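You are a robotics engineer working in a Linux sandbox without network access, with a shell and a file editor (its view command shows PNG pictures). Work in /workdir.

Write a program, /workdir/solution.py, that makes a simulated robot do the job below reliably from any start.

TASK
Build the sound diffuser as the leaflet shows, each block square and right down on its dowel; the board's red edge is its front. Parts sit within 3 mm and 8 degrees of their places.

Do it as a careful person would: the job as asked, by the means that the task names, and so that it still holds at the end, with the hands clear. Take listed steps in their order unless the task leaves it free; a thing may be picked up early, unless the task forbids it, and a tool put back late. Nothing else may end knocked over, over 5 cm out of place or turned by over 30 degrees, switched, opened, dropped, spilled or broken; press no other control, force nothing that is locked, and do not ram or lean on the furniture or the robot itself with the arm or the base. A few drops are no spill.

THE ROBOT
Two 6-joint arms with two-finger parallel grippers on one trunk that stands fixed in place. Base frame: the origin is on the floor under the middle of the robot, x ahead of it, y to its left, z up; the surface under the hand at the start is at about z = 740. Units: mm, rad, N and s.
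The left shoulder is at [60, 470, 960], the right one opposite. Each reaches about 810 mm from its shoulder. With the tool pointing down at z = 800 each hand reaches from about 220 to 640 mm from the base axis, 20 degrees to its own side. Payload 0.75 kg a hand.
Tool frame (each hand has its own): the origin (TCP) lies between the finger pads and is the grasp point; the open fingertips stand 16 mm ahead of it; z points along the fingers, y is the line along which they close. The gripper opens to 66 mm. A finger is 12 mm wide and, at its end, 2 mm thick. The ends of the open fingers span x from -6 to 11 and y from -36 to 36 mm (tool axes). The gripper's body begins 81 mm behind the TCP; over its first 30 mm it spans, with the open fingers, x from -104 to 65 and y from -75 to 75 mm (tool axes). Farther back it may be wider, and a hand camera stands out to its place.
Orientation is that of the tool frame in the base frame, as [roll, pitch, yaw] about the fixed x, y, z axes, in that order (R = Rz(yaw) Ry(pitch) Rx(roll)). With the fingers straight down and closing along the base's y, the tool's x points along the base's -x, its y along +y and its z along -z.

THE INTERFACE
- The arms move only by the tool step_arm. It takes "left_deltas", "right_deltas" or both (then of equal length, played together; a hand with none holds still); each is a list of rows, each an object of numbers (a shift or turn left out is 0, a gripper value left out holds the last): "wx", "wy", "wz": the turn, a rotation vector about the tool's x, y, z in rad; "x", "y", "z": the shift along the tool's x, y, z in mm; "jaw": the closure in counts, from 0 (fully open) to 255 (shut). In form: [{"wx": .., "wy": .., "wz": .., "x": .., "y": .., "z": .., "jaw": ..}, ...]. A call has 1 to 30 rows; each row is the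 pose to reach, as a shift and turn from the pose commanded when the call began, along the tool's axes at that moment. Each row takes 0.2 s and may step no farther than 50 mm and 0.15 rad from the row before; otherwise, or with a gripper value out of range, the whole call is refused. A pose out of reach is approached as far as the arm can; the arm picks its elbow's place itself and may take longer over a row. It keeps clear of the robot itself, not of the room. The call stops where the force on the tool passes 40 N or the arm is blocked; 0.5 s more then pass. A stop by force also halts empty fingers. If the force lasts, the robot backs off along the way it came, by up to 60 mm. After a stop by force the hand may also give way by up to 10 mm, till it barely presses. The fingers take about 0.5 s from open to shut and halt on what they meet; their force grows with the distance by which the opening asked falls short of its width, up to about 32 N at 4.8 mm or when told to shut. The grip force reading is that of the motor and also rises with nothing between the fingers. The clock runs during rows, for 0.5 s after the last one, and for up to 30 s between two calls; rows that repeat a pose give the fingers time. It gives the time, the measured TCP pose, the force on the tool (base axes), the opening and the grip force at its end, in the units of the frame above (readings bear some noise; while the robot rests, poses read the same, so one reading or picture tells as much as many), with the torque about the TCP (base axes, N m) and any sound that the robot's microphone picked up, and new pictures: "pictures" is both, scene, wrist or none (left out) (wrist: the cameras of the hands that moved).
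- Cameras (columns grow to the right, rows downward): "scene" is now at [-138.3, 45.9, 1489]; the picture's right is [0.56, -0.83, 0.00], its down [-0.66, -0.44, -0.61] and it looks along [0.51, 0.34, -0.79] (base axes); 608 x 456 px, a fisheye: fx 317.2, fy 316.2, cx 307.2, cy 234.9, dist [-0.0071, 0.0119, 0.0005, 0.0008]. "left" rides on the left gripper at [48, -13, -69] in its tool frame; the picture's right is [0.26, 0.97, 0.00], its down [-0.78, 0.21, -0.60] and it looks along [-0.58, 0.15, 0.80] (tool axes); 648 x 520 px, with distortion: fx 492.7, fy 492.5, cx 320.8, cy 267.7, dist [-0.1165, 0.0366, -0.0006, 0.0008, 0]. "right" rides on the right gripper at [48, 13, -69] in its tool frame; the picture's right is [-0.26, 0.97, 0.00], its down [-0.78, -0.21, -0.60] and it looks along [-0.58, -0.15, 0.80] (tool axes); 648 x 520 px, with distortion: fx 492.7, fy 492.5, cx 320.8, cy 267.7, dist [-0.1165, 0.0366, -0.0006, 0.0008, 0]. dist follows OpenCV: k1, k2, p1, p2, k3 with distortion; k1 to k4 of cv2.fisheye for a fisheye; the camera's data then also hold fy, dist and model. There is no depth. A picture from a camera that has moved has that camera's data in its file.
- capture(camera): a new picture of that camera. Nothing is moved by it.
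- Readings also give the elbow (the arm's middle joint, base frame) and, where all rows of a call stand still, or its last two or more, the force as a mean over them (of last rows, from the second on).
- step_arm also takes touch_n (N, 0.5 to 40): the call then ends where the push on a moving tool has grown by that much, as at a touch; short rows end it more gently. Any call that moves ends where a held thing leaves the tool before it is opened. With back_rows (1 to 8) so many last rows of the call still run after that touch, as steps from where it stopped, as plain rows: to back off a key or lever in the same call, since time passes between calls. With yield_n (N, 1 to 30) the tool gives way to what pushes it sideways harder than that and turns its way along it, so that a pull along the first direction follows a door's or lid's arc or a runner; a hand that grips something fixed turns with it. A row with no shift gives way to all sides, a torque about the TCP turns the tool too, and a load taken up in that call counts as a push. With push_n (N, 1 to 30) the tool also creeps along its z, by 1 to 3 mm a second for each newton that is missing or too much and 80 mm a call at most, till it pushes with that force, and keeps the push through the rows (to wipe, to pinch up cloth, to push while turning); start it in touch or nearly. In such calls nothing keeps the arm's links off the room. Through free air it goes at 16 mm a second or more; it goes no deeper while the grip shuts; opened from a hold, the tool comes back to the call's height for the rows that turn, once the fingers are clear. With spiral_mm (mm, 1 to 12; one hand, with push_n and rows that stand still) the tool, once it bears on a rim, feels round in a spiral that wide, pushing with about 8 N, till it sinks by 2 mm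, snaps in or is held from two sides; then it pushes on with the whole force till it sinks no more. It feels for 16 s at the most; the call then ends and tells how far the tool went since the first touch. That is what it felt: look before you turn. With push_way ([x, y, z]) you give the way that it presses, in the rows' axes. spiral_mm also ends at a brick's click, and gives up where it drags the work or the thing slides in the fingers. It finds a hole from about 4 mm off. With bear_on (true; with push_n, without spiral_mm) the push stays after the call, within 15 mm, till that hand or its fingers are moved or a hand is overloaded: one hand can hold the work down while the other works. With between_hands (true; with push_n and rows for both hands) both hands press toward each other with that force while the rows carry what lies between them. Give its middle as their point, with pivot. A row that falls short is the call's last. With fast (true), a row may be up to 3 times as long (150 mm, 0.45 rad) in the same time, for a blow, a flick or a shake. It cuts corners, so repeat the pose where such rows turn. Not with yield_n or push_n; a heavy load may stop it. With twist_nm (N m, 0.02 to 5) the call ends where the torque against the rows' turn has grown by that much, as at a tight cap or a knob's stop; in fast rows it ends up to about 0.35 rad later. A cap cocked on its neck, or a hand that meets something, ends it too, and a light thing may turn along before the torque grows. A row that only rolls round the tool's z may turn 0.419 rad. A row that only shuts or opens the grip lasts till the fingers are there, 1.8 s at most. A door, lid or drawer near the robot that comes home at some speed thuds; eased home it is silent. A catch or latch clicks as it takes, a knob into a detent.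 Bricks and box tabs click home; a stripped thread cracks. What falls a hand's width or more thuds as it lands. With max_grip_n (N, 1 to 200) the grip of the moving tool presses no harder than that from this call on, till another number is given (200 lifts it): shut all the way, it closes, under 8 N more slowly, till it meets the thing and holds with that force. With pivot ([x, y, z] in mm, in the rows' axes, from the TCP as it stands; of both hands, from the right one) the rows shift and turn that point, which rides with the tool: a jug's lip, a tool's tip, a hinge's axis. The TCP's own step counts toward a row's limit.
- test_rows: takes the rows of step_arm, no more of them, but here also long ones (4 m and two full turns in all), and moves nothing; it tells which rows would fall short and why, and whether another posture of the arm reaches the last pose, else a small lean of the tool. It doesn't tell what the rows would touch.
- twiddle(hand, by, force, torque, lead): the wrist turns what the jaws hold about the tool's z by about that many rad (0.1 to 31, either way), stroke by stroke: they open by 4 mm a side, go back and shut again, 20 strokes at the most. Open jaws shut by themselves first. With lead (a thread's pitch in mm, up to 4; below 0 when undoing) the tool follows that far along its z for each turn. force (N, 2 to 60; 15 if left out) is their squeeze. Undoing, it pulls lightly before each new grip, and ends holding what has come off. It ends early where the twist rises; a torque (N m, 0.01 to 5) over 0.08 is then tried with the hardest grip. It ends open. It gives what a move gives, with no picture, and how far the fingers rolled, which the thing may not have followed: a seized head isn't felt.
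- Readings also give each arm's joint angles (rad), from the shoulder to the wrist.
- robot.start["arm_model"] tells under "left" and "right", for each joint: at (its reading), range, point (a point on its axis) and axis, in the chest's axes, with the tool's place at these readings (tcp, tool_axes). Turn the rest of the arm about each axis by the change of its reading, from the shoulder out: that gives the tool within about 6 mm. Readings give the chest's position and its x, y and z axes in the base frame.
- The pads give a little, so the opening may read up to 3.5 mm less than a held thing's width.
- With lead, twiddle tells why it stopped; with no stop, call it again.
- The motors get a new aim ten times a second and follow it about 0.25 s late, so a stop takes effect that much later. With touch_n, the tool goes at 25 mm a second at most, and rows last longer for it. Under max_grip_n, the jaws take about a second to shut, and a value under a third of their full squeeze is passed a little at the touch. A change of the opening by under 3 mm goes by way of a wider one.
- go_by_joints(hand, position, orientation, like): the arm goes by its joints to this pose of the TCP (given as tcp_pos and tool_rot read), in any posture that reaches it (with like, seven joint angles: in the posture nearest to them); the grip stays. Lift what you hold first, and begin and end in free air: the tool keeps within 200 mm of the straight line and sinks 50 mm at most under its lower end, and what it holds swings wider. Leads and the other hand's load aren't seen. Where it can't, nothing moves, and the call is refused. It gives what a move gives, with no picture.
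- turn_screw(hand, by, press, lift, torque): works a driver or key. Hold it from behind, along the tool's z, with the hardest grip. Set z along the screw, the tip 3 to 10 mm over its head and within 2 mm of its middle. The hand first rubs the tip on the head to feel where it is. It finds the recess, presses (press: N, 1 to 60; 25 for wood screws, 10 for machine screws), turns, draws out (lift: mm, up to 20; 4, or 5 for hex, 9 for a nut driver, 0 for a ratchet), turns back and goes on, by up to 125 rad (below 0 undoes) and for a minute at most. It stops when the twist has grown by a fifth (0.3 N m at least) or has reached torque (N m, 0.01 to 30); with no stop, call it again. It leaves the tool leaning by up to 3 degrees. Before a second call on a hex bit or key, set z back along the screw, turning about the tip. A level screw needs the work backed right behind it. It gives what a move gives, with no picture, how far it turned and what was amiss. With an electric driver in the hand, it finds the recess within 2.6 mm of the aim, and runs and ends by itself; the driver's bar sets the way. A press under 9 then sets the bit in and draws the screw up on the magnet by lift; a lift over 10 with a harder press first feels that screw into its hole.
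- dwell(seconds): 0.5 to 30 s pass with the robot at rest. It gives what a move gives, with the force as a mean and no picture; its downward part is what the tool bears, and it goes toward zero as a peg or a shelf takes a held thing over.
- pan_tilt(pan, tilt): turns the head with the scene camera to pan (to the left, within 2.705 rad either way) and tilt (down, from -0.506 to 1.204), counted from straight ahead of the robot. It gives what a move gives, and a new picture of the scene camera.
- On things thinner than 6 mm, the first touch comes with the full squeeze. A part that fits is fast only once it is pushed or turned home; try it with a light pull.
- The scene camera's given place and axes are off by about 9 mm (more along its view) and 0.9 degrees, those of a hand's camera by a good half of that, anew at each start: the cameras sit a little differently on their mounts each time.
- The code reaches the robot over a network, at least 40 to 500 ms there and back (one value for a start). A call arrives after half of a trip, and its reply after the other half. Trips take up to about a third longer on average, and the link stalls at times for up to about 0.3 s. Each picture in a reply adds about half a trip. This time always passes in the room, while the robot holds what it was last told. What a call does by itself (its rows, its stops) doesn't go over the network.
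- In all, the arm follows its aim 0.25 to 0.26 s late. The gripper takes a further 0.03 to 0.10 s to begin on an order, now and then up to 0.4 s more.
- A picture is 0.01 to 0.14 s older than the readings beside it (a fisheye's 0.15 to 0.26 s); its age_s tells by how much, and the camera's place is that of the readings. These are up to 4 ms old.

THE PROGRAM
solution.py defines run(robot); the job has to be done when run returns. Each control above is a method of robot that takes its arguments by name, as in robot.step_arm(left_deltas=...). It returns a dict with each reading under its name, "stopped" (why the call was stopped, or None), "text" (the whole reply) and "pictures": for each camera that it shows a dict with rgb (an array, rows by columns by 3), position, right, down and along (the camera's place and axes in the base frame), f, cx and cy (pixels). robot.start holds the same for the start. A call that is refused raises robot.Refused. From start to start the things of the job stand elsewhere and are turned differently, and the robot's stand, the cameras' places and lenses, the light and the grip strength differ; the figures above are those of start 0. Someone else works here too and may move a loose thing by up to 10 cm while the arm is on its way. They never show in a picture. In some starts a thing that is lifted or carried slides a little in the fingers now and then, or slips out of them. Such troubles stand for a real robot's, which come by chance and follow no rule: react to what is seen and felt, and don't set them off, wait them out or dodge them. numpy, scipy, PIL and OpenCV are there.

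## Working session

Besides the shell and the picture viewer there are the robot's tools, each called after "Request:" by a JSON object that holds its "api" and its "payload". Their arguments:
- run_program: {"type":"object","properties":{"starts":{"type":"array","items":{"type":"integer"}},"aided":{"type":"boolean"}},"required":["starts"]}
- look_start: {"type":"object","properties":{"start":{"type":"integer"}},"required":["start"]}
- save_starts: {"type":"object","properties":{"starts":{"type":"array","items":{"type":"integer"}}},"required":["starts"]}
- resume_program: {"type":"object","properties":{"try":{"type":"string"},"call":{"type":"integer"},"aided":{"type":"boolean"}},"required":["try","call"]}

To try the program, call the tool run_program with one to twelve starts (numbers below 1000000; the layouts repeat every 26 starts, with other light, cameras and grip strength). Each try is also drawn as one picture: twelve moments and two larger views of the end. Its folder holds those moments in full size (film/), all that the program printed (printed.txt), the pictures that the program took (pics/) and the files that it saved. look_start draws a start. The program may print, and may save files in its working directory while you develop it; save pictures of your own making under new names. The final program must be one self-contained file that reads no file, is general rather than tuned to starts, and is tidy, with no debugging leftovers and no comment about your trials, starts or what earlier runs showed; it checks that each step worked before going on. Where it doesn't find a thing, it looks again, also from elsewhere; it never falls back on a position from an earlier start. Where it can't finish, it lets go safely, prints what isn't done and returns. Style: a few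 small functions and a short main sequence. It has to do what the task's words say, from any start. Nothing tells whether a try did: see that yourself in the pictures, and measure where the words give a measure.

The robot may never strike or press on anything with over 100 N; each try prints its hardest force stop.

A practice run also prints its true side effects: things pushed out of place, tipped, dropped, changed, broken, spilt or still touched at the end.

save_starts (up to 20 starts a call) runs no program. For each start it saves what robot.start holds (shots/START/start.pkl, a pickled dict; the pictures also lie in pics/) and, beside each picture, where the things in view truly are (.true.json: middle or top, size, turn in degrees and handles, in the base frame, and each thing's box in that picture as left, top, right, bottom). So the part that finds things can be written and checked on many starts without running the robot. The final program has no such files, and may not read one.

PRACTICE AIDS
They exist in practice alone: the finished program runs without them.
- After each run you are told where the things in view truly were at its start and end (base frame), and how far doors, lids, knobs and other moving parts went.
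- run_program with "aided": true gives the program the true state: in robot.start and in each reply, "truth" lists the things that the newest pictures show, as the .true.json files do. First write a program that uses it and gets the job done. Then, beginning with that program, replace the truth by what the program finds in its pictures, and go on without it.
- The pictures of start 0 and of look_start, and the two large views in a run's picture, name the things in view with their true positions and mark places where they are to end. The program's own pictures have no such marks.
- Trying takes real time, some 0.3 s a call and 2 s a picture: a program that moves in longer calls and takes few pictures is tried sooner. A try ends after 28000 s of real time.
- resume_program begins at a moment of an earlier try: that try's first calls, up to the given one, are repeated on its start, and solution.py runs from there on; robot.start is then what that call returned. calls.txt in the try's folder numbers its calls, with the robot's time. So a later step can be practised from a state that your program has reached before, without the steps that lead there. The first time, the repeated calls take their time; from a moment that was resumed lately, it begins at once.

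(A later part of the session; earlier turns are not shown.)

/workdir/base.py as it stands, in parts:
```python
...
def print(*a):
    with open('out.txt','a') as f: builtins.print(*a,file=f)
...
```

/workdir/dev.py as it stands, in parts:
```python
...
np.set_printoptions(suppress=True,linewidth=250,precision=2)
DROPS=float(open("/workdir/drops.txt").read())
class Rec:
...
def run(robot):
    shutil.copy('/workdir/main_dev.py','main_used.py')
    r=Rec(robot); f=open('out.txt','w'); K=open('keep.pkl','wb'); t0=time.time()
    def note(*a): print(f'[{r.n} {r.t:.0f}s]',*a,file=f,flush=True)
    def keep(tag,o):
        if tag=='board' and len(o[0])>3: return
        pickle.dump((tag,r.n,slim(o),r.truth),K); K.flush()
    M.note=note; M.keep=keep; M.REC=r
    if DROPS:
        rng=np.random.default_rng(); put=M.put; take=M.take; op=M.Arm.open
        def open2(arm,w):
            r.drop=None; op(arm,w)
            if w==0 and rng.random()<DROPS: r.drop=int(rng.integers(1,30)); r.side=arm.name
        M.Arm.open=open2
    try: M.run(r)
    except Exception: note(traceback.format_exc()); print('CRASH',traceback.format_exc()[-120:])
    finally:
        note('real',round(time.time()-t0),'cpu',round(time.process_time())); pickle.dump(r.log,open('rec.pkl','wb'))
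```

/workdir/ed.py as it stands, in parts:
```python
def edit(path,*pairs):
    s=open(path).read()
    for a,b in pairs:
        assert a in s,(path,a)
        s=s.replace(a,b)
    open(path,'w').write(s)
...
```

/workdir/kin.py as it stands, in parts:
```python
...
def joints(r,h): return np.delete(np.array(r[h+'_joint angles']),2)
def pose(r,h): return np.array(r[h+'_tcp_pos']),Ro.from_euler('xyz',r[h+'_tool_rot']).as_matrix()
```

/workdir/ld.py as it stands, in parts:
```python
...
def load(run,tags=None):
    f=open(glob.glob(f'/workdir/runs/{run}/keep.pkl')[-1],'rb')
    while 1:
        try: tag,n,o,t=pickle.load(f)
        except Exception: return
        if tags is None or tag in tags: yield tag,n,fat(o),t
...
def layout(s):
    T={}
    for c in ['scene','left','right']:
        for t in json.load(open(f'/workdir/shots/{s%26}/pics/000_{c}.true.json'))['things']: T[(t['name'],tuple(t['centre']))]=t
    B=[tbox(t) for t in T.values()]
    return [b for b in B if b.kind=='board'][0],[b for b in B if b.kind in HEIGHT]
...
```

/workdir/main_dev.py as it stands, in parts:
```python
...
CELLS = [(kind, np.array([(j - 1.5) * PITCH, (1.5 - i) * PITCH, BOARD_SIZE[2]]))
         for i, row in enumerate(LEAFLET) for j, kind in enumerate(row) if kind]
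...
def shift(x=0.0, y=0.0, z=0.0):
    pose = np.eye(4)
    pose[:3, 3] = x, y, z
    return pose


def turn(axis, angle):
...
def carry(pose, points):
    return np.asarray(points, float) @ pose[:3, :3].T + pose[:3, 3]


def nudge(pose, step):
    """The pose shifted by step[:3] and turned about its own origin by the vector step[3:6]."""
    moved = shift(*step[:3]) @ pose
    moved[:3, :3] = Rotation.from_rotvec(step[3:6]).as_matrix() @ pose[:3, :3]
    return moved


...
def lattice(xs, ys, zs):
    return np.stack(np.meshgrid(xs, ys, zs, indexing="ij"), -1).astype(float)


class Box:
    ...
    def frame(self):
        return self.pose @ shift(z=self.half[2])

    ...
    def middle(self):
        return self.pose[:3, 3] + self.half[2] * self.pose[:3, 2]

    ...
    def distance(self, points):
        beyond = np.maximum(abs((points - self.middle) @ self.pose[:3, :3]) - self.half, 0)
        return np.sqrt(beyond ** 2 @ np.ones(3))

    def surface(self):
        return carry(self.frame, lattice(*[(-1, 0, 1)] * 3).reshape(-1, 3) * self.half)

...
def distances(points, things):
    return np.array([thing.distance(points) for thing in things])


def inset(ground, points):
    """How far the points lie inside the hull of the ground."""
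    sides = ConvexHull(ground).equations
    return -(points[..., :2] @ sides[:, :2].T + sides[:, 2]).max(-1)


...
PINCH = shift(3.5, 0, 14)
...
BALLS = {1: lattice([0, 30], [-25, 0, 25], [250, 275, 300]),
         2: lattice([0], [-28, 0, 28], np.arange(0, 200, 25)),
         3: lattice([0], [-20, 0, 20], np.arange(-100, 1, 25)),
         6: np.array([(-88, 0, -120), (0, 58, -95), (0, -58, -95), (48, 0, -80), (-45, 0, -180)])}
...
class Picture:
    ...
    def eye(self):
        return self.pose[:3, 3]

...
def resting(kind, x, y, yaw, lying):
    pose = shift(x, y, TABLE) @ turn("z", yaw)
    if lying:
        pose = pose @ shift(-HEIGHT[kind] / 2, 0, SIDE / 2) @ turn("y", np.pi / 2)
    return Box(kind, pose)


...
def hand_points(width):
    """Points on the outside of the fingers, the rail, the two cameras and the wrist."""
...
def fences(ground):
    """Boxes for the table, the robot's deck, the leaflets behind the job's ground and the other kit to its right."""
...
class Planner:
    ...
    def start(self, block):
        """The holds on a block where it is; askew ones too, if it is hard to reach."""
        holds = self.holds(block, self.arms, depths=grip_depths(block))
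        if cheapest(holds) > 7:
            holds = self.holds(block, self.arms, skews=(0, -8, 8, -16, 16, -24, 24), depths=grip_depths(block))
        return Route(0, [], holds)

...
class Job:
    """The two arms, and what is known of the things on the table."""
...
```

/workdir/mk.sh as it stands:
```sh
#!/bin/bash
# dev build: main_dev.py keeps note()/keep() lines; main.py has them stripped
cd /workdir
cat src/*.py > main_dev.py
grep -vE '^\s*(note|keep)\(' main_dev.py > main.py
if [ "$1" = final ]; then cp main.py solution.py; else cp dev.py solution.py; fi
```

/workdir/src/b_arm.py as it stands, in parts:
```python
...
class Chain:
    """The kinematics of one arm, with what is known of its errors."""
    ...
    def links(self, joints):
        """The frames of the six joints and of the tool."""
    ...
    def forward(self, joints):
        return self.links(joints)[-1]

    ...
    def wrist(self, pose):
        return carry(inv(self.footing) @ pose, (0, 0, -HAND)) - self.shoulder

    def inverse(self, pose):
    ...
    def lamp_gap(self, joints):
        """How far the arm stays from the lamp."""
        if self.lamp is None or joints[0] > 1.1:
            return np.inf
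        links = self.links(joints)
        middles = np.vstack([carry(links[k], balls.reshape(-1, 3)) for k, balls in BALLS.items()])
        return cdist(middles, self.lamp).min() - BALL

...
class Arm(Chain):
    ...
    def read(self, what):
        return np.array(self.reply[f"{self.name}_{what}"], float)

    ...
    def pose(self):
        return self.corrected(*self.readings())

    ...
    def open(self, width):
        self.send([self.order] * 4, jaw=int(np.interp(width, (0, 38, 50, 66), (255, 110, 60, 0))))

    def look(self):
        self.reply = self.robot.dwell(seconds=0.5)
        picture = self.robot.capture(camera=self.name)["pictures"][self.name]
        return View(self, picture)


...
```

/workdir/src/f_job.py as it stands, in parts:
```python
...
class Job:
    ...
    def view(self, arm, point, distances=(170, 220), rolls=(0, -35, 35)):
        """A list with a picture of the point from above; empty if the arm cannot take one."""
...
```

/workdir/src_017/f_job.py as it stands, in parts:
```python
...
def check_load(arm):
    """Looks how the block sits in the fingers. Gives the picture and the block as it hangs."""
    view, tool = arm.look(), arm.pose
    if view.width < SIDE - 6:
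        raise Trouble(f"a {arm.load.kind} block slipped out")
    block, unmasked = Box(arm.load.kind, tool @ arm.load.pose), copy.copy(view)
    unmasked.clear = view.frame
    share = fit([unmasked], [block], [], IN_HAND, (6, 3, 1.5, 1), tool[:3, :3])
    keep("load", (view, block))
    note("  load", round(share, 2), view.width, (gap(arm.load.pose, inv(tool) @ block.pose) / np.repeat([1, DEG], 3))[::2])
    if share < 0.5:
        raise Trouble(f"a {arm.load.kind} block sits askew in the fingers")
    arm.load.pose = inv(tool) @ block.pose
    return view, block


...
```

```bash
cd /workdir && cat src/f_job.py src/z_main.py; cat ld.py rep.py seg.sh calls.py ed.py simplan.py
```

```text
# ---------------------------------------------------------------- keeping track

HEAD_POSES = ((0.3, 0.75), (0.1, 0.9), (0.55, 0.6))
SURVEY = {"left": ((330, 330), (310, 190), (380, 90), (540, 40), (660, 150), (640, 260), (640, 370), (500, 330)),
          "right": ((340, -90), (370, 30), (510, -10), (640, 0), (630, -110), (490, -100))}
LAMP_VIEWPOINT = shift(230, 20, 1120) @ pointing(76 * DEG, 78 * DEG)


class Job:
    """The two arms, and what is known of the things on the table."""

    def __init__(self, robot):
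        self.robot, self.arms = robot, [Arm(robot, "left"), Arm(robot, "right")]
        self.board, self.ground, self.wary = None, None, False
        self.loose, self.seats, self.seated = [], [], []

    @property
    def parts(self):
        return [self.board] + self.loose + self.seated

    @property
    def dowels(self):
        return [Dowel(seat) for seat in self.seats]

    def planner(self):
        return Planner(self.arms, self.parts + self.dowels, self.loose, self.ground)

    def travel(self, arm, pose):
        """Takes the hand and its load to the pose, over everything; the other arm makes way first."""
        for other in self.arms:
            if other is not arm and other.goal is not other.rest and pose is not arm.rest:
                self.travel(other, other.rest)
        top = max([TABLE + 100] + [block.top for block in self.loose + self.seated])
        arm.travel(pose, top + 15 + (norm(arm.load.surface(), axis=1).max() if arm.load else 40))

    def view(self, arm, point, distances=(170, 220), rolls=(0, -35, 35)):
        """A list with a picture of the point from above; empty if the arm cannot take one."""
        for pose in itertools.islice(viewpoints(arm, point, rolls, distances, (0, 45, 90)), 1):
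            self.travel(arm, pose)
            if arm.read("width") < WIDE_OPEN - 2:
                arm.open(WIDE_OPEN)
            return [arm.look()]
        return []

    def survey(self, arm, attempt):
        """Pictures of the arm's side of the table; each attempt takes them from elsewhere."""
        aside = 40 * min(attempt, 1) * np.array([np.cos(2.4 * attempt), np.sin(2.4 * attempt)])
        return [view for spot, roll in itertools.product(SURVEY[arm.name], (-35, 35))
                for view in self.view(arm, np.r_[spot + aside, TABLE + 40], (260, 210, 165, 340), [roll])]

    def move_board(self, motion):
        for box in [self.board] + self.seated + self.seats:
            box.pose = motion @ box.pose

    def track_board(self, views, spread, spans):
        """Moves the board, its blocks and its seats to where the views have them, unless they refute it."""
        boxes = [copy.copy(box) for box in [self.board] + self.seated] + self.dowels
        matches = fit(views, boxes, boxes + self.loose, spread, spans)
        note("  board", round(share(matches), 2), gap(self.board.pose, boxes[0].pose)[[0, 1, 2, 5]] / [1, 1, 1, DEG], len(matches))
        keep("board", (views, self.parts, self.seats))
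        if refuted(matches):
            return False
        self.move_board(boxes[0].pose @ inv(self.board.pose))
        return True

    def sits(self, views, block):
        """Whether the views leave no doubt that the seated block is square and down on its dowel."""
        seen = copy.copy(block)
        matches = fit(views, [seen], [part for part in self.parts if part is not block], ON_DOWEL, (3, 1.5))
        askew = abs(gap(self.board.pose, seen.pose)[5])
        note("  seated", round(share(matches), 2), round(askew / DEG, 1), gap(block.pose, seen.pose)[:3], len(matches), block.kind)
        return not refuted(matches) and norm((seen.middle - block.middle) / [2.5, 2.5, 7]) < 1 and askew < 6 * DEG

    def check_ground(self, view):
        """Checks that nothing of a block's colour covers ground that should be bare."""
        grid = plane(TABLE, 3)
        bare = view.shows(grid, self.parts, 4) & (inset(self.ground, grid) > 0) & (norm(grid - view.eye, axis=2) < 420)
        covered = view.at(sum(view.colours[kind] for kind in HEIGHT) - view.colours["shadow"], grid) > 0
        if self.wary and ndimage.binary_erosion(bare & covered, np.ones((7, 7))).any():
            raise Trouble("a block has been moved")


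def scan_room(job):
    """Finds the lamp, if there is one, with the head's camera. Gives the board's rough pose."""
    found, left = None, job.arms[0]
    for pan, tilt in HEAD_POSES:
        scene = Picture(job.robot.pan_tilt(pan=pan, tilt=tilt)["pictures"]["scene"])
        keep("scene", scene)
        found, left.lamp = found or find_board(scene), find_lamp(scene, 24) if left.lamp is None else left.lamp
        if found and left.lamp is not None:
            break
    found = found or next(filter(None, map(find_board, job.survey(left, 0))), None)
    if not found:
        raise Trouble("the board is not to be seen")
    return found[0]


def get_bearings(job, attempt):
    """Finds the board and the lamp, calibrates both arms and finds the blocks."""
    rough, views, (left, right) = scan_room(job), [], job.arms
    job.travel(right, LAMP_VIEWPOINT)
    lamp_view = right.look()
    for arm in (right, left):
        poses = viewpoints(arm, rough[:3, 3] + 25 * UP, range(-120, 121, 30), (170, 220, 280), range(-60, 61, 30))
        for pose in varied(arm, list(poses), 9):
            job.travel(arm, pose)
            views.append(arm.look())
        views += job.survey(arm, attempt)
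        arm.grey = table_grey([view for view in views if view.arm is arm])
    job.board = calibrate(job.arms, views, rough)
    lamp_view.locate()
    keep("lamp", (lamp_view, left.lamp))
    keep("survey", (job.arms, views, job.board))
    lamp = find_lamp(lamp_view, 4)
    if lamp is not None and (left.lamp is None or norm(lamp[0] - left.lamp[0]) < 60):
        left.lamp, left.lamp_margin = lamp, 25.0
    job.seats = [Box(kind, job.board.pose @ shift(*place)) for kind, place in CELLS]
    job.loose = find_blocks(views, job.parts, kinds(job.seats))
    job.ground, job.wary = np.vstack([part.surface() for part in job.parts])[:, :2], True
    note("found", len(job.loose))


def take_stock(job, attempt):
    """Looks over the whole table again, and finds the board and every block anew."""
    views = [view for arm in job.arms[::-1] for view in job.survey(arm, attempt)]
    close = [view for roll in (-70, 0, 70) for view in job.view(job.arms[0], job.board.middle, (280, 230), [roll])]
    keep("stock", (views + close, job.parts, job.seats, job.ground))
    job.loose, views = [], views + close
    if not job.track_board(views, ON_TABLE, (8, 4, 2, 1)):
        job.move_board(seek_board(best_views(views, job.board, [], 4), job.board, job.seated + job.dowels))
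        if not job.track_board(views, ON_TABLE, (8, 4, 2, 1)):
            raise Trouble("the board is not to be seen")
    for block in [block for block in job.seated if not job.sits(close, block)]:
        job.seated.remove(block)
        job.seats.append(block)
    job.loose = find_blocks(views, job.parts, kinds(job.seats))
    for kind in (kinds(job.seats) - kinds(job.loose)).elements():
        job.loose += filter(None, [find_tumbled(views, kind, job.parts, job.ground)])
    for block in list(job.loose):
        if is_reversed(views, block, job.parts):
            block.pose = block.frame @ turn("x", np.pi) @ shift(z=-block.half[2])
        for seat in job.seats:
            if seat.kind == block.kind and block.upright and seat.distance(block.surface()).max() < 1.8:
                job.loose.remove(block)
                job.seats.remove(seat)
                job.seated.append(seat)
    note("STOCK", len(job.loose), len(job.seated), [(b.kind, b.middle.round(), b.pose[:3, 2]) for b in job.loose if not b.upright or b.bottom > 745])


# ---------------------------------------------------------------- handling

PRESS = 5.0


def locate(job, hold):
    """Checks from above that the hold's block, or free place, is as it was last seen."""
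    for view in job.view(hold.arm, hold.block.middle):
        keep("pre", (view, hold.block, job.parts, job.ground))
        if hold.block in job.loose:
            before = hold.block.middle
            matches = fit([view], [hold.block], job.parts, ON_TABLE)
            note("  pre", round(share(matches), 2), hold.block.middle - before)
            if refuted(matches) or norm(hold.block.middle - before) > 5:
                raise Trouble(f"the {hold.block.kind} block is not where it was")
            if hold.block.upright and is_reversed([view], hold.block, job.parts):
                raise Trouble(f"the {hold.block.kind} block stands on its head")
        job.check_ground(view)


def take(job, hold, reach, grip):
    """Grips the block with the tool at reach in the block's frame, and lifts it."""
    arm, block, tip = hold.arm, hold.block, PINCH[:3, 3]
    arm.open(hold.width)
    job.travel(arm, shift(z=hold.rise + 6) @ block.pose @ reach)
    view, seen = arm.look(), copy.copy(block)
    matches = fit([view], [seen], [part for part in job.parts if part is not block], CLOSE_BY)
    keep("hover", (view, seen, job.parts))
    note("  hover", round(share(matches), 2), gap(block.pose, seen.pose)[[0, 1, 2, 5]] / [1, 1, 1, DEG], len(matches))
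    if refuted(matches):
        raise Trouble(f"the {block.kind} block is not where it was")
    job.check_ground(view)
    tool = seen.pose @ reach
    arm.settle(shift(z=hold.rise) @ tool, tip, 1.2)
    arm.follow(line(arm.goal, tool))
    note("  down", arm.miss(tool, tip))
    if 1.5 < arm.miss(tool, tip)[2] < 8:
        arm.follow([shift(z=-arm.miss(tool, tip)[2]) @ tool])
    if norm(arm.miss(tool, tip)) > 5:
        raise Trouble("the fingers met something")
    job.loose.remove(block)
    arm.load = Box(block.kind, grip)
    arm.open(0)
    if not SIDE - 4 < arm.read("width") < SIDE + 9:
        arm.open(hold.width)
        arm.load = None
        raise Trouble(f"the fingers missed the {block.kind} block")
    arm.follow(line(tool, shift(z=hold.rise) @ tool))
    check_load(job, arm)
    if np.min(arm.load.half - abs(carry(inv(arm.load.frame), tip))) < 5:
        raise Trouble(f"the {block.kind} block hangs by its edge")


def check_load(job, arm):
    """Looks how the block sits in the fingers, in which it may have slid or swung. Gives the picture."""
    view, tool, fits = arm.look(), arm.pose, [(0.35, tool @ arm.load.pose)]
    if view.width < SIDE - 6:
        raise Trouble(f"the {arm.load.kind} block slipped out")
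    view.clear = view.frame
    for swing, slide in itertools.product((0, -12, 12, -28, 28, -45, 45, -65, 65, -85, 85), (0, -6, -12, 6)):
        swung = tool @ PINCH @ turn("y", swing * DEG) @ inv(PINCH)
        block = Box(arm.load.kind, shift(z=slide) @ swung @ arm.load.pose)
        matches = fit([view], [block], job.parts, IN_HAND, (6, 3, 1.5, 1), tool[:3, :3])
        fits.append((share(matches) - 0.15 * bool(swing) - 0.05 * bool(slide), block.pose))
        if fits[-1][0] > 0.78:
            break
    best, pose = max(fits, key=operator.itemgetter(0))
    keep("load", (view, Box(arm.load.kind, pose), job.parts))
    note("  load", round(best, 2), view.width, (gap(arm.load.pose, inv(tool) @ pose) / np.repeat([1, DEG], 3))[::2], len(fits))
    arm.load.pose = inv(tool) @ pose
    view.locate()
    return view


def lower(job, arm, place, rise, slack):
    """Sinks the load to its place, swaying where it catches, and presses. Tells whether it is down."""
    aside, sways = np.zeros(2), [3.0, 2.5, 2.0, 1.2]

    def miss():
        return (arm.pose @ arm.load.pose - place.pose)[:3, 3]

    for height in [*np.arange(14, rise - 2, 7)[::-1], 5, 0]:
        arm.follow([shift(*aside, height) @ arm.carrying(place)], 0 if height else PRESS)
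        note("  lower", round(height), miss() - [0, 0, height], arm.read("ft_force"))
        aside, limit = np.clip(aside - 0.4 * miss()[:2] * (height > 5), -2, 2), height + 4 if height else slack
        while miss()[2] > limit or not height:
            check_load(job, arm)
            if miss()[2] <= limit:
                break
            if not sways or norm(gap(arm.goal, arm.carrying(place))[3:]) > 4 * DEG:
                return False
            circle = np.r_[0, sways.pop() * np.exp(1j * np.arange(0, 451, 45) * DEG), 0]
            arm.follow([shift(at.real, at.imag, miss()[2] - 1) @ arm.carrying(place) for at in circle], PRESS)
            note("  sway", miss(), arm.read("ft_force"))
    return True


def put(job, hold):
    """Sets the load down in the hold's place, on the table or on its dowel, and lets go."""
    arm, place, on_board = hold.arm, hold.block, hold.block in job.seats
    job.travel(arm, shift(z=hold.rise + 6) @ arm.carrying(place))
    for _ in range(3):
        view = check_load(job, arm)
        if on_board and not job.track_board([view], CLOSE_BY * [1, 1, 0.2, 1, 1, 0.3], (5, 3, 1.5, 1)):
            raise Trouble("the board is not where it was")
        job.check_ground(view)
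        over = shift(z=hold.rise - 6) @ arm.carrying(place)
        room = distances(carry(arm.carrying(place), hand_points(OPENINGS[0])), job.planner().around(place)).min()
        if room < 0.5 or arm.leaned(over) is not over:
            raise Trouble(f"the {place.kind} block has shifted too far in the fingers")
        arm.settle(over, arm.load.pose[:3, 3], 0.6 if on_board else 2.5)
        if lower(job, arm, place, hold.rise - 6, 1.8 if on_board else 5):
            break
        arm.follow(line(arm.goal, shift(z=12) @ over))
    else:
        job.loose += [] if on_board else [place]
        raise Trouble(f"something is in the way of the {place.kind} block")
    arm.open(min(hold.width, arm.read("width") + 13))
    arm.load = None
    (job.seated if on_board else job.loose).append(place)
    job.seats = [seat for seat in job.seats if seat is not place]
    arm.follow(line(arm.goal, over))


def check_seats(job, blocks, rolls=((0, -35, 35),)):
    """Looks from above whether the blocks sit right."""
    point = (job.board.middle + np.mean([block.middle for block in blocks], axis=0)) / 2
    views = [view for roll in rolls for view in job.view(job.arms[0], point, (250, 200), roll)]
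    if not (views and job.track_board(views, ON_TABLE, (8, 4, 2, 1.5))):
        raise Trouble("the board is not where it was")
    for block in blocks:
        if not job.sits(views, block):
            raise Trouble(f"the {block.kind} block does not sit right")


def put_down(job):
    """Puts what the hands still hold on the table."""
    for arm in job.arms:
        if arm.read("width") < SIDE - 6:
            arm.load = None
        if arm.load:
            hold = job.planner().unload(arm)
            note("MOVE", arm.load.kind, arm.name, "unload", hold and [(hold.block.middle.round(), round(np.arccos(min(1, -hold.tool[2, 2])) / DEG), round(hold.cost, 1).item(), 0)])
            if not hold:
                raise Trouble("there is no room to put a block down")
            put(job, hold)


def park(job):
    """Takes both hands to their rest, clear of the table."""
    for arm in job.arms:
        if arm.goal is not None:
            job.travel(arm, arm.rest)
        arm.restart(arm.rest)


# ---------------------------------------------------------------- the job

PATIENCE = 8


def build(job):
    """Moves block after block, till all are seated."""
    for count in itertools.takewhile(lambda _: job.seats, itertools.count()):
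        keep("state", (job.arms, job.board, job.loose, job.seats, job.seated, job.ground))
        move = next(filter(None, job.planner().moves(job.seats)), None)
        if not move or count > 3 * len(CELLS):
            raise Trouble("no block for the next dowel can be reached")
        note("MOVE", move[0].block.kind, move[0].arm.name, [(h.block.middle.round(), round(np.arccos(min(1, -h.tool[2, 2])) / DEG), round(h.cost, 1).item(), h.width.item()) for h in move], move[1].block in job.seats)
        source, target = move
        reach = inv(source.block.pose) @ source.tool
        if target.block not in job.seats:
            locate(job, target)
        locate(job, source)
        take(job, source, reach, inv(target.tool) @ target.block.pose)
        put(job, target)
        job.wary = True
        if target.block in job.seated:
            check_seats(job, [target.block])
    check_seats(job, job.seated, rolls=((-70, -35), (70, 35)))


def give_up(job):
    """Puts down what is held, takes the hands away and tells what is left to do."""
    for step in (put_down, park):
        with contextlib.suppress(Trouble, job.robot.Refused):
            step(job)
    left = [seat.kind for seat in job.seats] if job.board else [kind for kind, _ in CELLS]
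    print("Not done. Blocks still to be set:", ", ".join(left) or "none, but the last check failed")


def run(robot):
    job, setbacks = Job(robot), []
    while setbacks.count(len(job.seated)) < PATIENCE:
        try:
            put_down(job)
            park(job)
            (take_stock if job.board else get_bearings)(job, len(setbacks))
            build(job)
            park(job)
            return
        except (Trouble, robot.Refused) as trouble:
            note("TROUBLE", trouble)
            print(f"Taking stock again: {trouble}.")
            setbacks.append(len(job.seated))
            job.wary = False
    give_up(job)
import sys,pickle,glob,json,cv2,numpy as np
sys.path.insert(0,'/workdir')
import main_dev as M
from main_dev import *
np.set_printoptions(suppress=True,linewidth=220,precision=2)
M.note=lambda *a: None
M.keep=lambda *a: None
def fat(o):
    if isinstance(o,dict) and o.get('view'):
        v=M.View.__new__(M.View); pic=dict(o['lens']); pic['rgb']=cv2.imdecode(o['png'],1)
        M.Picture.__init__(v,pic); v.arm,v.readings,v.width,v.sight=o['arm'],o['readings'],o['width'],o['sight']; v.frame=v.clear; v.load=o.get('load'); v.arm.grey=getattr(v.arm,'grey',None); v.arm.errors=np.r_[v.arm.errors,np.zeros(40)][:len(M.ERROR_SPREAD)]; v.locate(); v.kept=o['pose']; return v
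    if isinstance(o,list): return [fat(x) for x in o]
    return o
def load(run,tags=None):
    f=open(glob.glob(f'/workdir/runs/{run}/keep.pkl')[-1],'rb')
    while 1:
        try: tag,n,o,t=pickle.load(f)
        except Exception: return
        if tags is None or tag in tags: yield tag,n,fat(o),t
KIND={'short cream block':'cream','orange block':'orange','teal block':'teal','tall brown block':'brown'}
def tbox(t):
    p=shift(t['centre'][0],t['centre'][1],t['foot_top_z'][0])@turn('z',t['yaw']*DEG)
    return Box(KIND[t['name']],p) if t['name'] in KIND else Box('board',p,BOARD_SIZE) if 'board' in t['name'] else Box(t['name'],p,tuple(t['size']))
def layout(s):
    T={}
    for c in ['scene','left','right']:
        for t in json.load(open(f'/workdir/shots/{s%26}/pics/000_{c}.true.json'))['things']: T[(t['name'],tuple(t['centre']))]=t
    B=[tbox(t) for t in T.values()]
    return [b for b in B if b.kind=='board'][0],[b for b in B if b.kind in HEIGHT]
def save(name,rgb): cv2.imwrite(f'/workdir/v/{name}.png',np.clip(rgb,0,255).astype(np.uint8)[...,::-1] if rgb.ndim==3 else np.clip(rgb,0,255).astype(np.uint8))
def tile(ims,cols):
    ims=list(ims)
    while len(ims)%cols: ims.append(ims[0]*0)
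    return np.vstack([np.hstack(ims[i:i+cols]) for i in range(0,len(ims),cols)])
def survey(run):
    _,_,(arms,views,board),_=next(load(run,('survey',)))
    for a in arms:
        a.errors=np.r_[a.errors,np.zeros(40)][:len(M.ERROR_SPREAD)]; mine=[v for v in views if v.arm.name==a.name]; a.grey=table_grey(mine)
        for v in mine: v.arm=a; v.locate()
    return arms,views,board
def draw(v,boxes,sc=1,gamma=.6,others=()):
    im=np.ascontiguousarray(cv2.resize(255*(v.rgb/255)**gamma,None,fx=sc,fy=sc,interpolation=cv2.INTER_AREA if sc<1 else cv2.INTER_CUBIC))
    for b in boxes:
        P=b.outline(v.eye)[0] if b.kind!='board' else carry(b.pose,DOWEL_HEADS)
        P=P[v.shows(P,[o for o in list(boxes)+list(others) if o is not b and o.kind!='board'],0)]
        for u in v.project(P): cv2.circle(im,tuple((((u+.5)*sc-.5)*16).round().astype(int)),16,(0,255,0),-1,cv2.LINE_AA,4)
    return np.ascontiguousarray(im[::-1,::-1]) if isinstance(v,M.View) else im
def dtrace(v,boxes,things,span=2,sc=1,mask=False):
    im=255*(v.rgb/255)**.7
    if mask: im[...,2]+=70*v.colours[boxes[0].kind]
    im=np.ascontiguousarray(cv2.resize(im,None,fx=sc,fy=sc,interpolation=cv2.INTER_AREA))
    for b in boxes:
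        P,N,O=trace(v,b,things,span); g=np.isfinite(O)
        for u,ok,o in zip(v.project(P+np.where(g,O,0)[:,None]*N),g,O): cv2.circle(im,tuple((((u+.5)*sc-.5)*16).round().astype(int)),20,((0,255,0) if abs(o)<.6 else (255,255,0)) if ok else (255,0,0),-1,cv2.LINE_AA,4)
    return np.ascontiguousarray(im[::-1,::-1])
import sys,re,glob,numpy as np
def nums(l): return [float(x) for x in re.findall(r'-?\d+\.?\d*(?:e-?\d+)?',l)]
def rep(d,full=False):
    txt=open(d+'/out.txt').read(); moves=txt.split('MOVE')[1:]; out=[]
    for m in moves:
        L=m.split('\n'); h=L[0].split(); tl=re.findall(r'\), (-?\d+), ([\d.]+), ',L[0]); ins='True' in L[0]
        g=lambda k:[nums(l.split(k)[1]) for l in L if k in l]
        s=(h[0][0].upper() if ins else h[0][0]+h[1][0])+(tl[-1][0] if tl else '?'); f=[]
        for k,lim in (('  pre',.7),('  hover',.7),('  load',.85),('  board',.75),('  seated',.7)):
            v=[x[0] for x in g(k)]
            if v and min(v)<lim: f.append(f'{k.strip()}{min(v)}')
        for x in g('  pre'):
            if np.hypot(*x[1:3])>2.5: f.append(f'moved{np.hypot(*x[1:3]):.0f}')
        for x in g('  down'):
            if np.linalg.norm(x[:3])>3.5: f.append(f'down{x[:3]}')
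        for i,x in enumerate(g('  load')):
            if np.abs(x[2:5]).max()>(2.5 if i==0 else 1): f.append(f'slide{i}{np.round(x[2:5]).astype(int)}')
            if x[1]>38: f.append(f'w{x[1]}')
        if g('  sway'): f.append('sway'+','.join(f'{x[2]:.0f}' for x in g('  sway')))
        if len(g('  settle'))>8: f.append(f"settle{len(g('  settle'))}")
        for x in g('  board'):
            if np.hypot(*x[1:3])>2.5: f.append(f'bmove{np.hypot(*x[1:3]):.0f}')
        for x in g('  seated'):
            if abs(x[1])>2: f.append(f'yaw{x[1]}')
        f+=[l[:150] for l in L if 'REPLY' in l or 'DROP' in l or 'STOCK' in l or ('TROUBLE' in l and 'practice' not in l)]
        n=re.findall(r'\[(\d+) \d+s\]',m)
        out.append(s+(f'(@{n[0]} '+' '.join(f)+')' if f else ''))
    print(d[5:],*[l[:150] for l in txt.split('MOVE')[0].split('\n') if 'REPLY' in l or 'TROUBLE' in l or ('found' in l and 'found 15' not in l)],' '.join(out),txt.strip().split('\n')[-1])
for a in sys.argv[1:]:
    for d in sorted(glob.glob(f'runs/{a}*')): rep(d)
#!/bin/bash
# seg.sh run from to [exclude regex]
awk -v a=$2 -v b=$3 '{n=substr($1,2)+0} n>=a&&n<=b' runs/$1/out.txt | grep -vE "${4:-candidate}" | sed -E 's/ +/ /g; s/ [0-9]+s\]//; s/\[ ?//g' | cut -c1-170
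import pickle,sys,numpy as np
np.set_printoptions(suppress=True,linewidth=220,precision=2)
L=pickle.load(open(f'runs/{sys.argv[1]}/rec.pkl','rb')); a=sys.argv[2]
t0,t1=float(sys.argv[3]),float(sys.argv[4])
for i,(k,kw,r) in enumerate(L):
    if t0<=r.get('time',-1)<=t1: print(i+1,r['time'],k,[(x[0],len(v)) for x,v in kw.items() if 'deltas' in x],r[a+'_tcp_pos'],np.delete(r[a+'_joint angles'],2),r[a+'_width'],r[a+'_finger_force'],r[a+'_ft_force'],[l[:230] for l in r['text'].split('\n') if 'reach' in l or 'sound' in l or 'stop' in l])
def edit(path,*pairs):
    s=open(path).read()
    for a,b in pairs:
        assert a in s,(path,a)
        s=s.replace(a,b)
    open(path,'w').write(s)
def between(path,a,b,new):
    s=open(path).read(); i=s.index(a); j=s.index(b,i) if b else len(s); open(path,'w').write(s[:i]+new+s[j:])
from ld import *
import time
LP=pickle.load(open('lamps.pkl','rb'))
def play(arms,board,B,seats,seated,ground):
    out=[]; F=fences(ground)
    while seats and len(out)<45:
        P=Planner(arms,B+[board]+seated+[Dowel(x) for x in seats],B,ground)
        mv=next(filter(None,P.moves(seats)),None)
        if not mv: out.append('FAIL'+str([(b.kind[0],*b.middle[:2].astype(int).tolist()) for b in B])); break
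        a,b=mv; B.remove(a.block); sk=np.arccos(min(1,abs(a.tool[:3,1]@a.block.pose[:3,:3]).max()))/DEG; ins=b.block in seats; k=a.block.kind[0]
        out.append((k.upper() if ins else k+a.arm.name[0])+f'{round(np.arccos(min(1,-b.tool[2,2]))/DEG)}'+'_'*(not b.block.upright)+(f's{sk:.0f}' if abs(sk)>1 else '')+(f'({a.cost:.0f},{b.cost:.0f})' if max(a.cost,b.cost)>9.5 else ''))
        if ins: seats.remove(b.block); seated.append(b.block)
        else: B.append(b.block)
    return f'n{len(out)} '+' '.join(out)
def sim(s):
    board,B=layout(s); arms=[Chain('left'),Chain('right')]; arms[0].lamp=LP[s%26].copy(); arms[0].lamp_margin=25; t=time.time()
    if s>=26:
        r=np.random.default_rng(s); arms[0].lamp[:,:2]+=r.normal(0,15,2); m=nudge(board.pose,r.normal(0,[4,4,0,0,0,.01]))@inv(board.pose)
        for a in arms: a.errors=r.normal(0,.6*ERROR_SPREAD)
        for b in B+[board]: b.pose=m@b.pose
    ground=np.vstack([b.surface() for b in B+[board]])[:,:2]
    o=play(arms,board,B,[Box(k,board.pose@shift(*p)) for k,p in CELLS],[],ground)
    return f'{s} {time.time()-t:.0f}s '+o
if __name__=='__main__':
    import multiprocessing as mp
    for r in mp.Pool(2).imap(sim,[int(a) for a in sys.argv[1:] if int(a)%26!=23]): print(r,flush=True)
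```

```bash
cd /workdir && nproc && free -m && python3 - <<'E'
import pickle,numpy as np
LP=pickle.load(open('lamps.pkl','rb')); L=pickle.load(open('lamp115.pkl','rb'))
print(type(LP),len(LP),LP[0].shape,np.shape(L))
print({k:v[:24].mean(0).round().tolist() if False else v[0].round().tolist() for k,v in LP.items()}); print(L[0],L[:24].mean(0))
E
```

```text
2
               total        used        free      shared  buff/cache   available
Mem:            3984         330        3473          13         419        3653
Swap:              0           0           0
<class 'dict'> 25 (266, 3) (438, 3)
{0: [251.0, 495.0, 1302.0], 1: [247.0, 473.0, 1302.0], 2: [200.0, 484.0, 1302.0], 3: [194.0, 485.0, 1302.0], 4: [232.0, 473.0, 1302.0], 5: [192.0, 530.0, 1302.0], 6: [204.0, 487.0, 1302.0], 7: [249.0, 471.0, 1302.0], 8: [235.0, 473.0, 1302.0], 9: [207.0, 495.0, 1302.0], 10: [264.0, 464.0, 1302.0], 11: [235.0, 480.0, 1302.0], 12: [271.0, 487.0, 1302.0], 13: [250.0, 485.0, 1302.0], 14: [220.0, 527.0, 1302.0], 15: [159.0, 473.0, 1302.0], 16: [210.0, 489.0, 1302.0], 17: [214.0, 477.0, 1302.0], 18: [268.0, 479.0, 1302.0], 19: [205.0, 473.0, 1302.0], 20: [235.0, 473.0, 1302.0], 21: [261.0, 487.0, 1302.0], 22: [196.0, 484.0, 1302.0], 24: [267.0, 473.0, 1302.0], 25: [281.0, 494.0, 1302.0]}
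[ 252.13708715  473.28026076 1301.        ] [ 305.  408. 1301.]
```

```bash
cd /workdir && cat > dry.py <<'E'
"""kinematic dry run with perfect vision"""
from ld import *
import time,traceback
LP=pickle.load(open('lamps.pkl','rb')); L0=pickle.load(open('lamp115.pkl','rb'))
S0=pickle.load(open('shots/0/start.pkl','rb'))
RANGE={n:np.delete(np.array([j['range'] for j in (S0['arm_model'][n]['joints'] if isinstance(S0['arm_model'][n],dict) and 'joints' in S0['arm_model'][n] else S0['arm_model'][n])]),2,0) for n in ('left','right')}
class Fake:
    class Refused(Exception): pass
    def __init__(s,start,lamp,world,rng,drops):
        s.c={n:Chain(n) for n in ('left','right')}; s.c['left'].lamp=lamp[:len(lamp)//3]; s.world=world; s.rng=rng; s.drops=drops; s.drop=None
        s.q={n:np.delete(np.array(start[n+'_joint angles']),2) for n in s.c}; s.w={n:66. for n in s.c}; s.held={}; s.t=0; s.worst={}; s.start=s.reply(); s.ev=[]
    def reply(s):
        r=dict(stopped=None,text='',time=s.t)
        for n,c in s.c.items():
            P=c.forward(s.q[n]); r.update({n+'_tcp_pos':P[:3,3],n+'_tool_rot':Rotation.from_matrix(P[:3,:3]).as_euler('xyz'),n+'_joint angles':np.insert(s.q[n],2,0),n+'_width':s.w[n],n+'_ft_force':[0,0,0]})
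        return r
    def low(s,k,v):
        if v<s.worst.get(k,(1e9,))[0]: s.worst[k]=(round(float(v),2),[f.name for f in traceback.extract_stack() if 'main_dev' in f.filename][1:-2],len(s.ev))
    def go(s,n,P):
        c=s.c[n]; s.low('reach',605.9-norm(c.wrist(P))); q=c.inverse(P); s.low('jump',-abs(q-s.q[n]).max()); s.q[n]=q; s.t+=.2
        s.low('range',min((q-RANGE[n][:,0]).min(),(RANGE[n][:,1]-q).min())); s.low('lamp',c.lamp_gap(q))
        H=carry(P,hand_points(float(max(46,round(s.w[n]))))); b=s.held.get(n,(None,))[0]; oth=[x for x in s.world if x is not b]
        s.low('hand',min(distances(H,oth).min(),H[:,2].min()-740)); s.low('fence',distances(H,s.fences).min())
        if b:
            b.pose=P@s.held[n][1]; core=carry(b.frame,lattice(*[np.linspace(-1,1,5)]*3).reshape(-1,3)*(b.half-3)); s.low('load',min(distances(core,oth).min(),core[:,2].min()-740)); s.low('over',inset(s.ground,b.middle))
        A=[np.vstack([carry(s.c[m].links(s.q[m])[k],x.reshape(-1,3)) for k,x in BALLS.items()]+[s.c[m].forward(s.q[m])[:3,3]]) for m in s.c]; s.low('arms',cdist(*A).min()-42)
    def step_arm(s,**kw):
        (k,rows),=kw.items(); n=k[:-7]; P0=s.c[n].forward(s.q[n]); assert len(rows)<=30; s.t+=.9
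        for r in rows:
            P=P0@nudge(np.eye(4),[r[x] for x in 'x y z wx wy wz'.split()]); s.go(n,P)
            if 'jaw' in r:
                s.w[n]=np.interp(r['jaw'],(0,60,110,255),(66,50,38,0))
                if r['jaw']==255:
                    b=min(s.world[1:],key=lambda b:b.distance((P@PINCH)[:3,3])); s.w[n]=37.
                    if n not in s.held: s.drop=s.rng.integers(5,40) if s.rng.random()<s.drops else None
                    s.held[n]=(b,inv(P)@b.pose)
                else: s.held.pop(n,0)
            elif n in s.held and s.drop is not None:
                s.drop-=1
                if s.drop<0:
                    b=s.held.pop(n)[0]; s.w[n]=0; s.drop=None
                    while 1:
                        p=s.rng.uniform(s.ground.min(0),s.ground.max(0)); ly=s.rng.random()<.7; x=resting(b.kind,*p,s.rng.uniform(0,7),ly)
                        if not ly and s.rng.random()<.5: x.pose=x.frame@turn('x',np.pi)@shift(z=-x.half[2])
                        if inset(s.ground,x.middle)>0 and distances(carry(x.frame,lattice(*[np.linspace(-1,1,7)]*3).reshape(-1,3)*x.half),[o for o in s.world if o is not b]).min()>3: break
                    b.pose=x.pose; s.ev.append(f'DROP({b.middle[0]:.0f},{b.middle[1]:.0f},{b.pose[2,2]:.0f})')
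        return s.reply()
    def go_by_joints(s,hand,position,orientation,like):
        for q in np.linspace(s.q[hand],np.delete(like,2),20): s.go(hand,s.c[hand].forward(q))
        return s.reply()
    def dwell(s,seconds): s.t+=1; return s.reply()
    def capture(s,camera): s.t+=.5; return S0
def sim(s,drops=0):
    board,B=layout(s); rng=np.random.default_rng(s); lamp=L0+LP[s%26][0]-L0[0]; t=time.time()
    if s>=26:
        lamp[:,:2]+=rng.normal(0,12,2); m=nudge(board.pose,rng.normal(0,[4,4,0,0,0,.01]))@inv(board.pose)
        for b in B+[board]: b.pose=m@b.pose
    R=Fake(pickle.load(open(f'shots/{s%26}/start.pkl','rb')),lamp,[board]+B,rng,drops); R.ground=np.vstack([b.surface() for b in R.world])[:,:2]; R.fences=fences(R.ground)[1:3]
    M.FRICTION=M.FRICTION*0; M.DROOP=M.DROOP*0
    def scan(job): job.arms[0].lamp=lamp+np.r_[rng.normal(0,10,2),0]; return board.pose
    M.scan_room=scan; M.find_lamp=lambda *a:lamp; M.table_grey=lambda v:np.ones(3); M.calibrate=lambda *a:copy.copy(board); M.fit=lambda *a,**k:np.ones(50,bool); M.is_reversed=lambda *a:False
    M.Job.check_ground=lambda *a:None; M.find_blocks=lambda v,k,w:[copy.copy(b) for b in B if b.bottom<750]
    def note(*a):
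        if a[0]=='MOVE': R.ev.append(a[1][0].upper() if a[-1] is True else a[1][0]+a[2][0])
        if a[0]=='TROUBLE' and 'slipped' not in str(a[1]): R.ev.append(f'<{str(a[1])[:30]}>')
    M.note=note; M.print=lambda *a:None
    try: M.run(R)
    except Exception: R.ev.append(traceback.format_exc()[-600:])
    ok=all(min(norm(b.pose[:3,3]-carry(board.pose,p)) for b in B if b.kind==k and b.upright)<1 for k,p in CELLS)
    lim=dict(reach=1,jump=-.45,range=.01,lamp=15,hand=1,fence=1,load=2,over=-5,arms=40)
    return f"{s} {'ok' if ok else 'FAIL'} {R.t:.0f}s cpu{time.time()-t:.0f} "+' '.join(R.ev if drops or not ok else [e for e in R.ev if len(e)>2]+[f'n{len(R.ev)}'])+' '+str({k:v for k,v in R.worst.items() if v[0]<lim[k]})
if __name__=='__main__':
    import multiprocessing as mp
    for r in mp.Pool(2).imap(functools.partial(sim,drops=float(sys.argv[1])),[int(a) for a in sys.argv[2:] if int(a)%26!=23]): print(r,flush=True)
E
./mk.sh; OMP_NUM_THREADS=1 timeout 500 python3 dry.py 0 0 15 2>&1 | tail -20
```

```text
Traceback (most recent call last):
  File "/workdir/dry.py", line 6, in <module>
    RANGE={n:np.delete(np.array([j['range'] for j in (S0['arm_model'][n]['joints'] if isinstance(S0['arm_model'][n],dict) and 'joints' in S0['arm_model'][n] else S0['arm_model'][n])]),2,0) for n in ('left','right')}
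                                 ~^^^^^^^^^
TypeError: string indices must be integers, not 'str'
```

```bash
cd /workdir && python3 -c "
import pickle
S0=pickle.load(open('shots/0/start.pkl','rb')); print(str(S0['arm_model']['left'])[:900])"
```

```text
{'at': [0.69359, 0.07156, 0.0, 1.48911, 0.00035, 1.59436, 0.69255], 'range': [[-3.05433, 3.05433], [-1.81514, 1.22173], [0.0, 0.0], [0.03491, 3.10669], [-3.05433, 3.05433], [-1.8326, 2.19911], [-3.05433, 3.05433]], 'point': [[60.0, 470.0, -48.0], [60.0, 470.0, 0.0], [60.0, 470.0, 0.0], [122.2, 418.3, 295.0], [276.0, 290.4, 297.0], [352.8, 226.5, 298.0], [351.7, 227.4, 193.2]], 'axis': [[0.0, 0.0, -1.0], [0.6393, 0.7689, 0.0], [0.0, 0.0, 0.0], [0.6393, 0.7689, 0.0], [-0.7689, 0.6393, -0.01], [0.6393, 0.7689, -0.0004], [0.0106, -0.0083, 0.9999]], 'slides': [False, False, False, False, False, False, False], 'tcp': [350.8, 228.2, 98.2], 'tool_axes': [[-1.0, 0.0003, 0.0098], [0.0004, 1.0, 0.0083], [-0.0098, 0.0083, -0.9999]]}
```

```bash
cd /workdir && sed -i "s/^RANGE=.*/RANGE={n:np.delete(np.array(S0['arm_model'][n]['range']),2,0) for n in ('left','right')}/" dry.py && OMP_NUM_THREADS=1 timeout 550 python3 dry.py 0 0 15 2>&1 | tail -20
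```

```text
    check_load(job, arm)
    ~~~~~~~~~~^^^^^^^^^^
  File "/workdir/main_dev.py", line 1309, in check_load
    view, tool, fits = arm.look(), arm.pose, [(0.35, tool @ arm.load.pose)]
                                                     ^^^^
UnboundLocalError: cannot access local variable 'tool' where it is not associated with a value
 {}
15 FAIL 312s cpu11 C     build(job)
    ~~~~~^^^^^
  File "/workdir/main_dev.py", line 1428, in build
    take(job, source, reach, inv(target.tool) @ target.block.pose)
    ~~~~^^^^^^^^^^^^^^^^^^^^^^^^^^^^^^^^^^^^^^^^^^^^^^^^^^^^^^^^^^
  File "/workdir/main_dev.py", line 1302, in take
    check_load(job, arm)
    ~~~~~~~~~~^^^^^^^^^^
  File "/workdir/main_dev.py", line 1309, in check_load
    view, tool, fits = arm.look(), arm.pose, [(0.35, tool @ arm.load.pose)]
                                                     ^^^^
UnboundLocalError: cannot access local variable 'tool' where it is not associated with a value
 {'lamp': (-14.54, [], 0)}
```

```bash
cd /workdir && python3 - <<'E'
from ed import *
edit('src/f_job.py',("""    view, tool, fits = arm.look(), arm.pose, [(0.35, tool @ arm.load.pose)]
""","""    view, tool = arm.look(), arm.pose
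"""),("""    view.clear = view.frame
""","""    view.clear, fits = view.frame, [(0.35, tool @ arm.load.pose)]
"""))
E
./mk.sh; OMP_NUM_THREADS=1 timeout 570 python3 dry.py 0 0 15 3 5 12 22 2>&1 | tail -20; grep -h lamp runs/019_start119/out.txt
```

```text
0 ok 1558s cpu125 n21 {}
15 ok 1671s cpu119 n24 {'lamp': (-14.54, [], 0)}
3 ok 1374s cpu79 n19 {'lamp': (0.58, [], 0)}
5 ok 1406s cpu71 n19 {}
12 ok 1505s cpu116 n20 {}
22 ok 1536s cpu102 n22 {}
[3 4s] lamp [ 257.  417. 1289.] 0.4850156
[171 405s] lamp [ 249.  399. 1293.] 0.42322493
```

```bash
cd /workdir && python3 - <<'E'
from ed import *
edit('dev.py',('DROPS=float(open("/workdir/drops.txt").read())','import os,re\nDROPS=float(open("/workdir/drops.txt").read())'),
('    if DROPS:\n','    note("cwd",os.getcwd())\n    if DROPS and int((re.findall(r"start(\\d+)",os.getcwd()) or [0])[-1])>=1000:\n'))
E
echo 0.2 > drops.txt; ./mk.sh; (OMP_NUM_THREADS=1 nice python3 dry.py 0.15 $(seq 26 51) > dry1.txt 2>&1 &)
```

```text
(no output)
```

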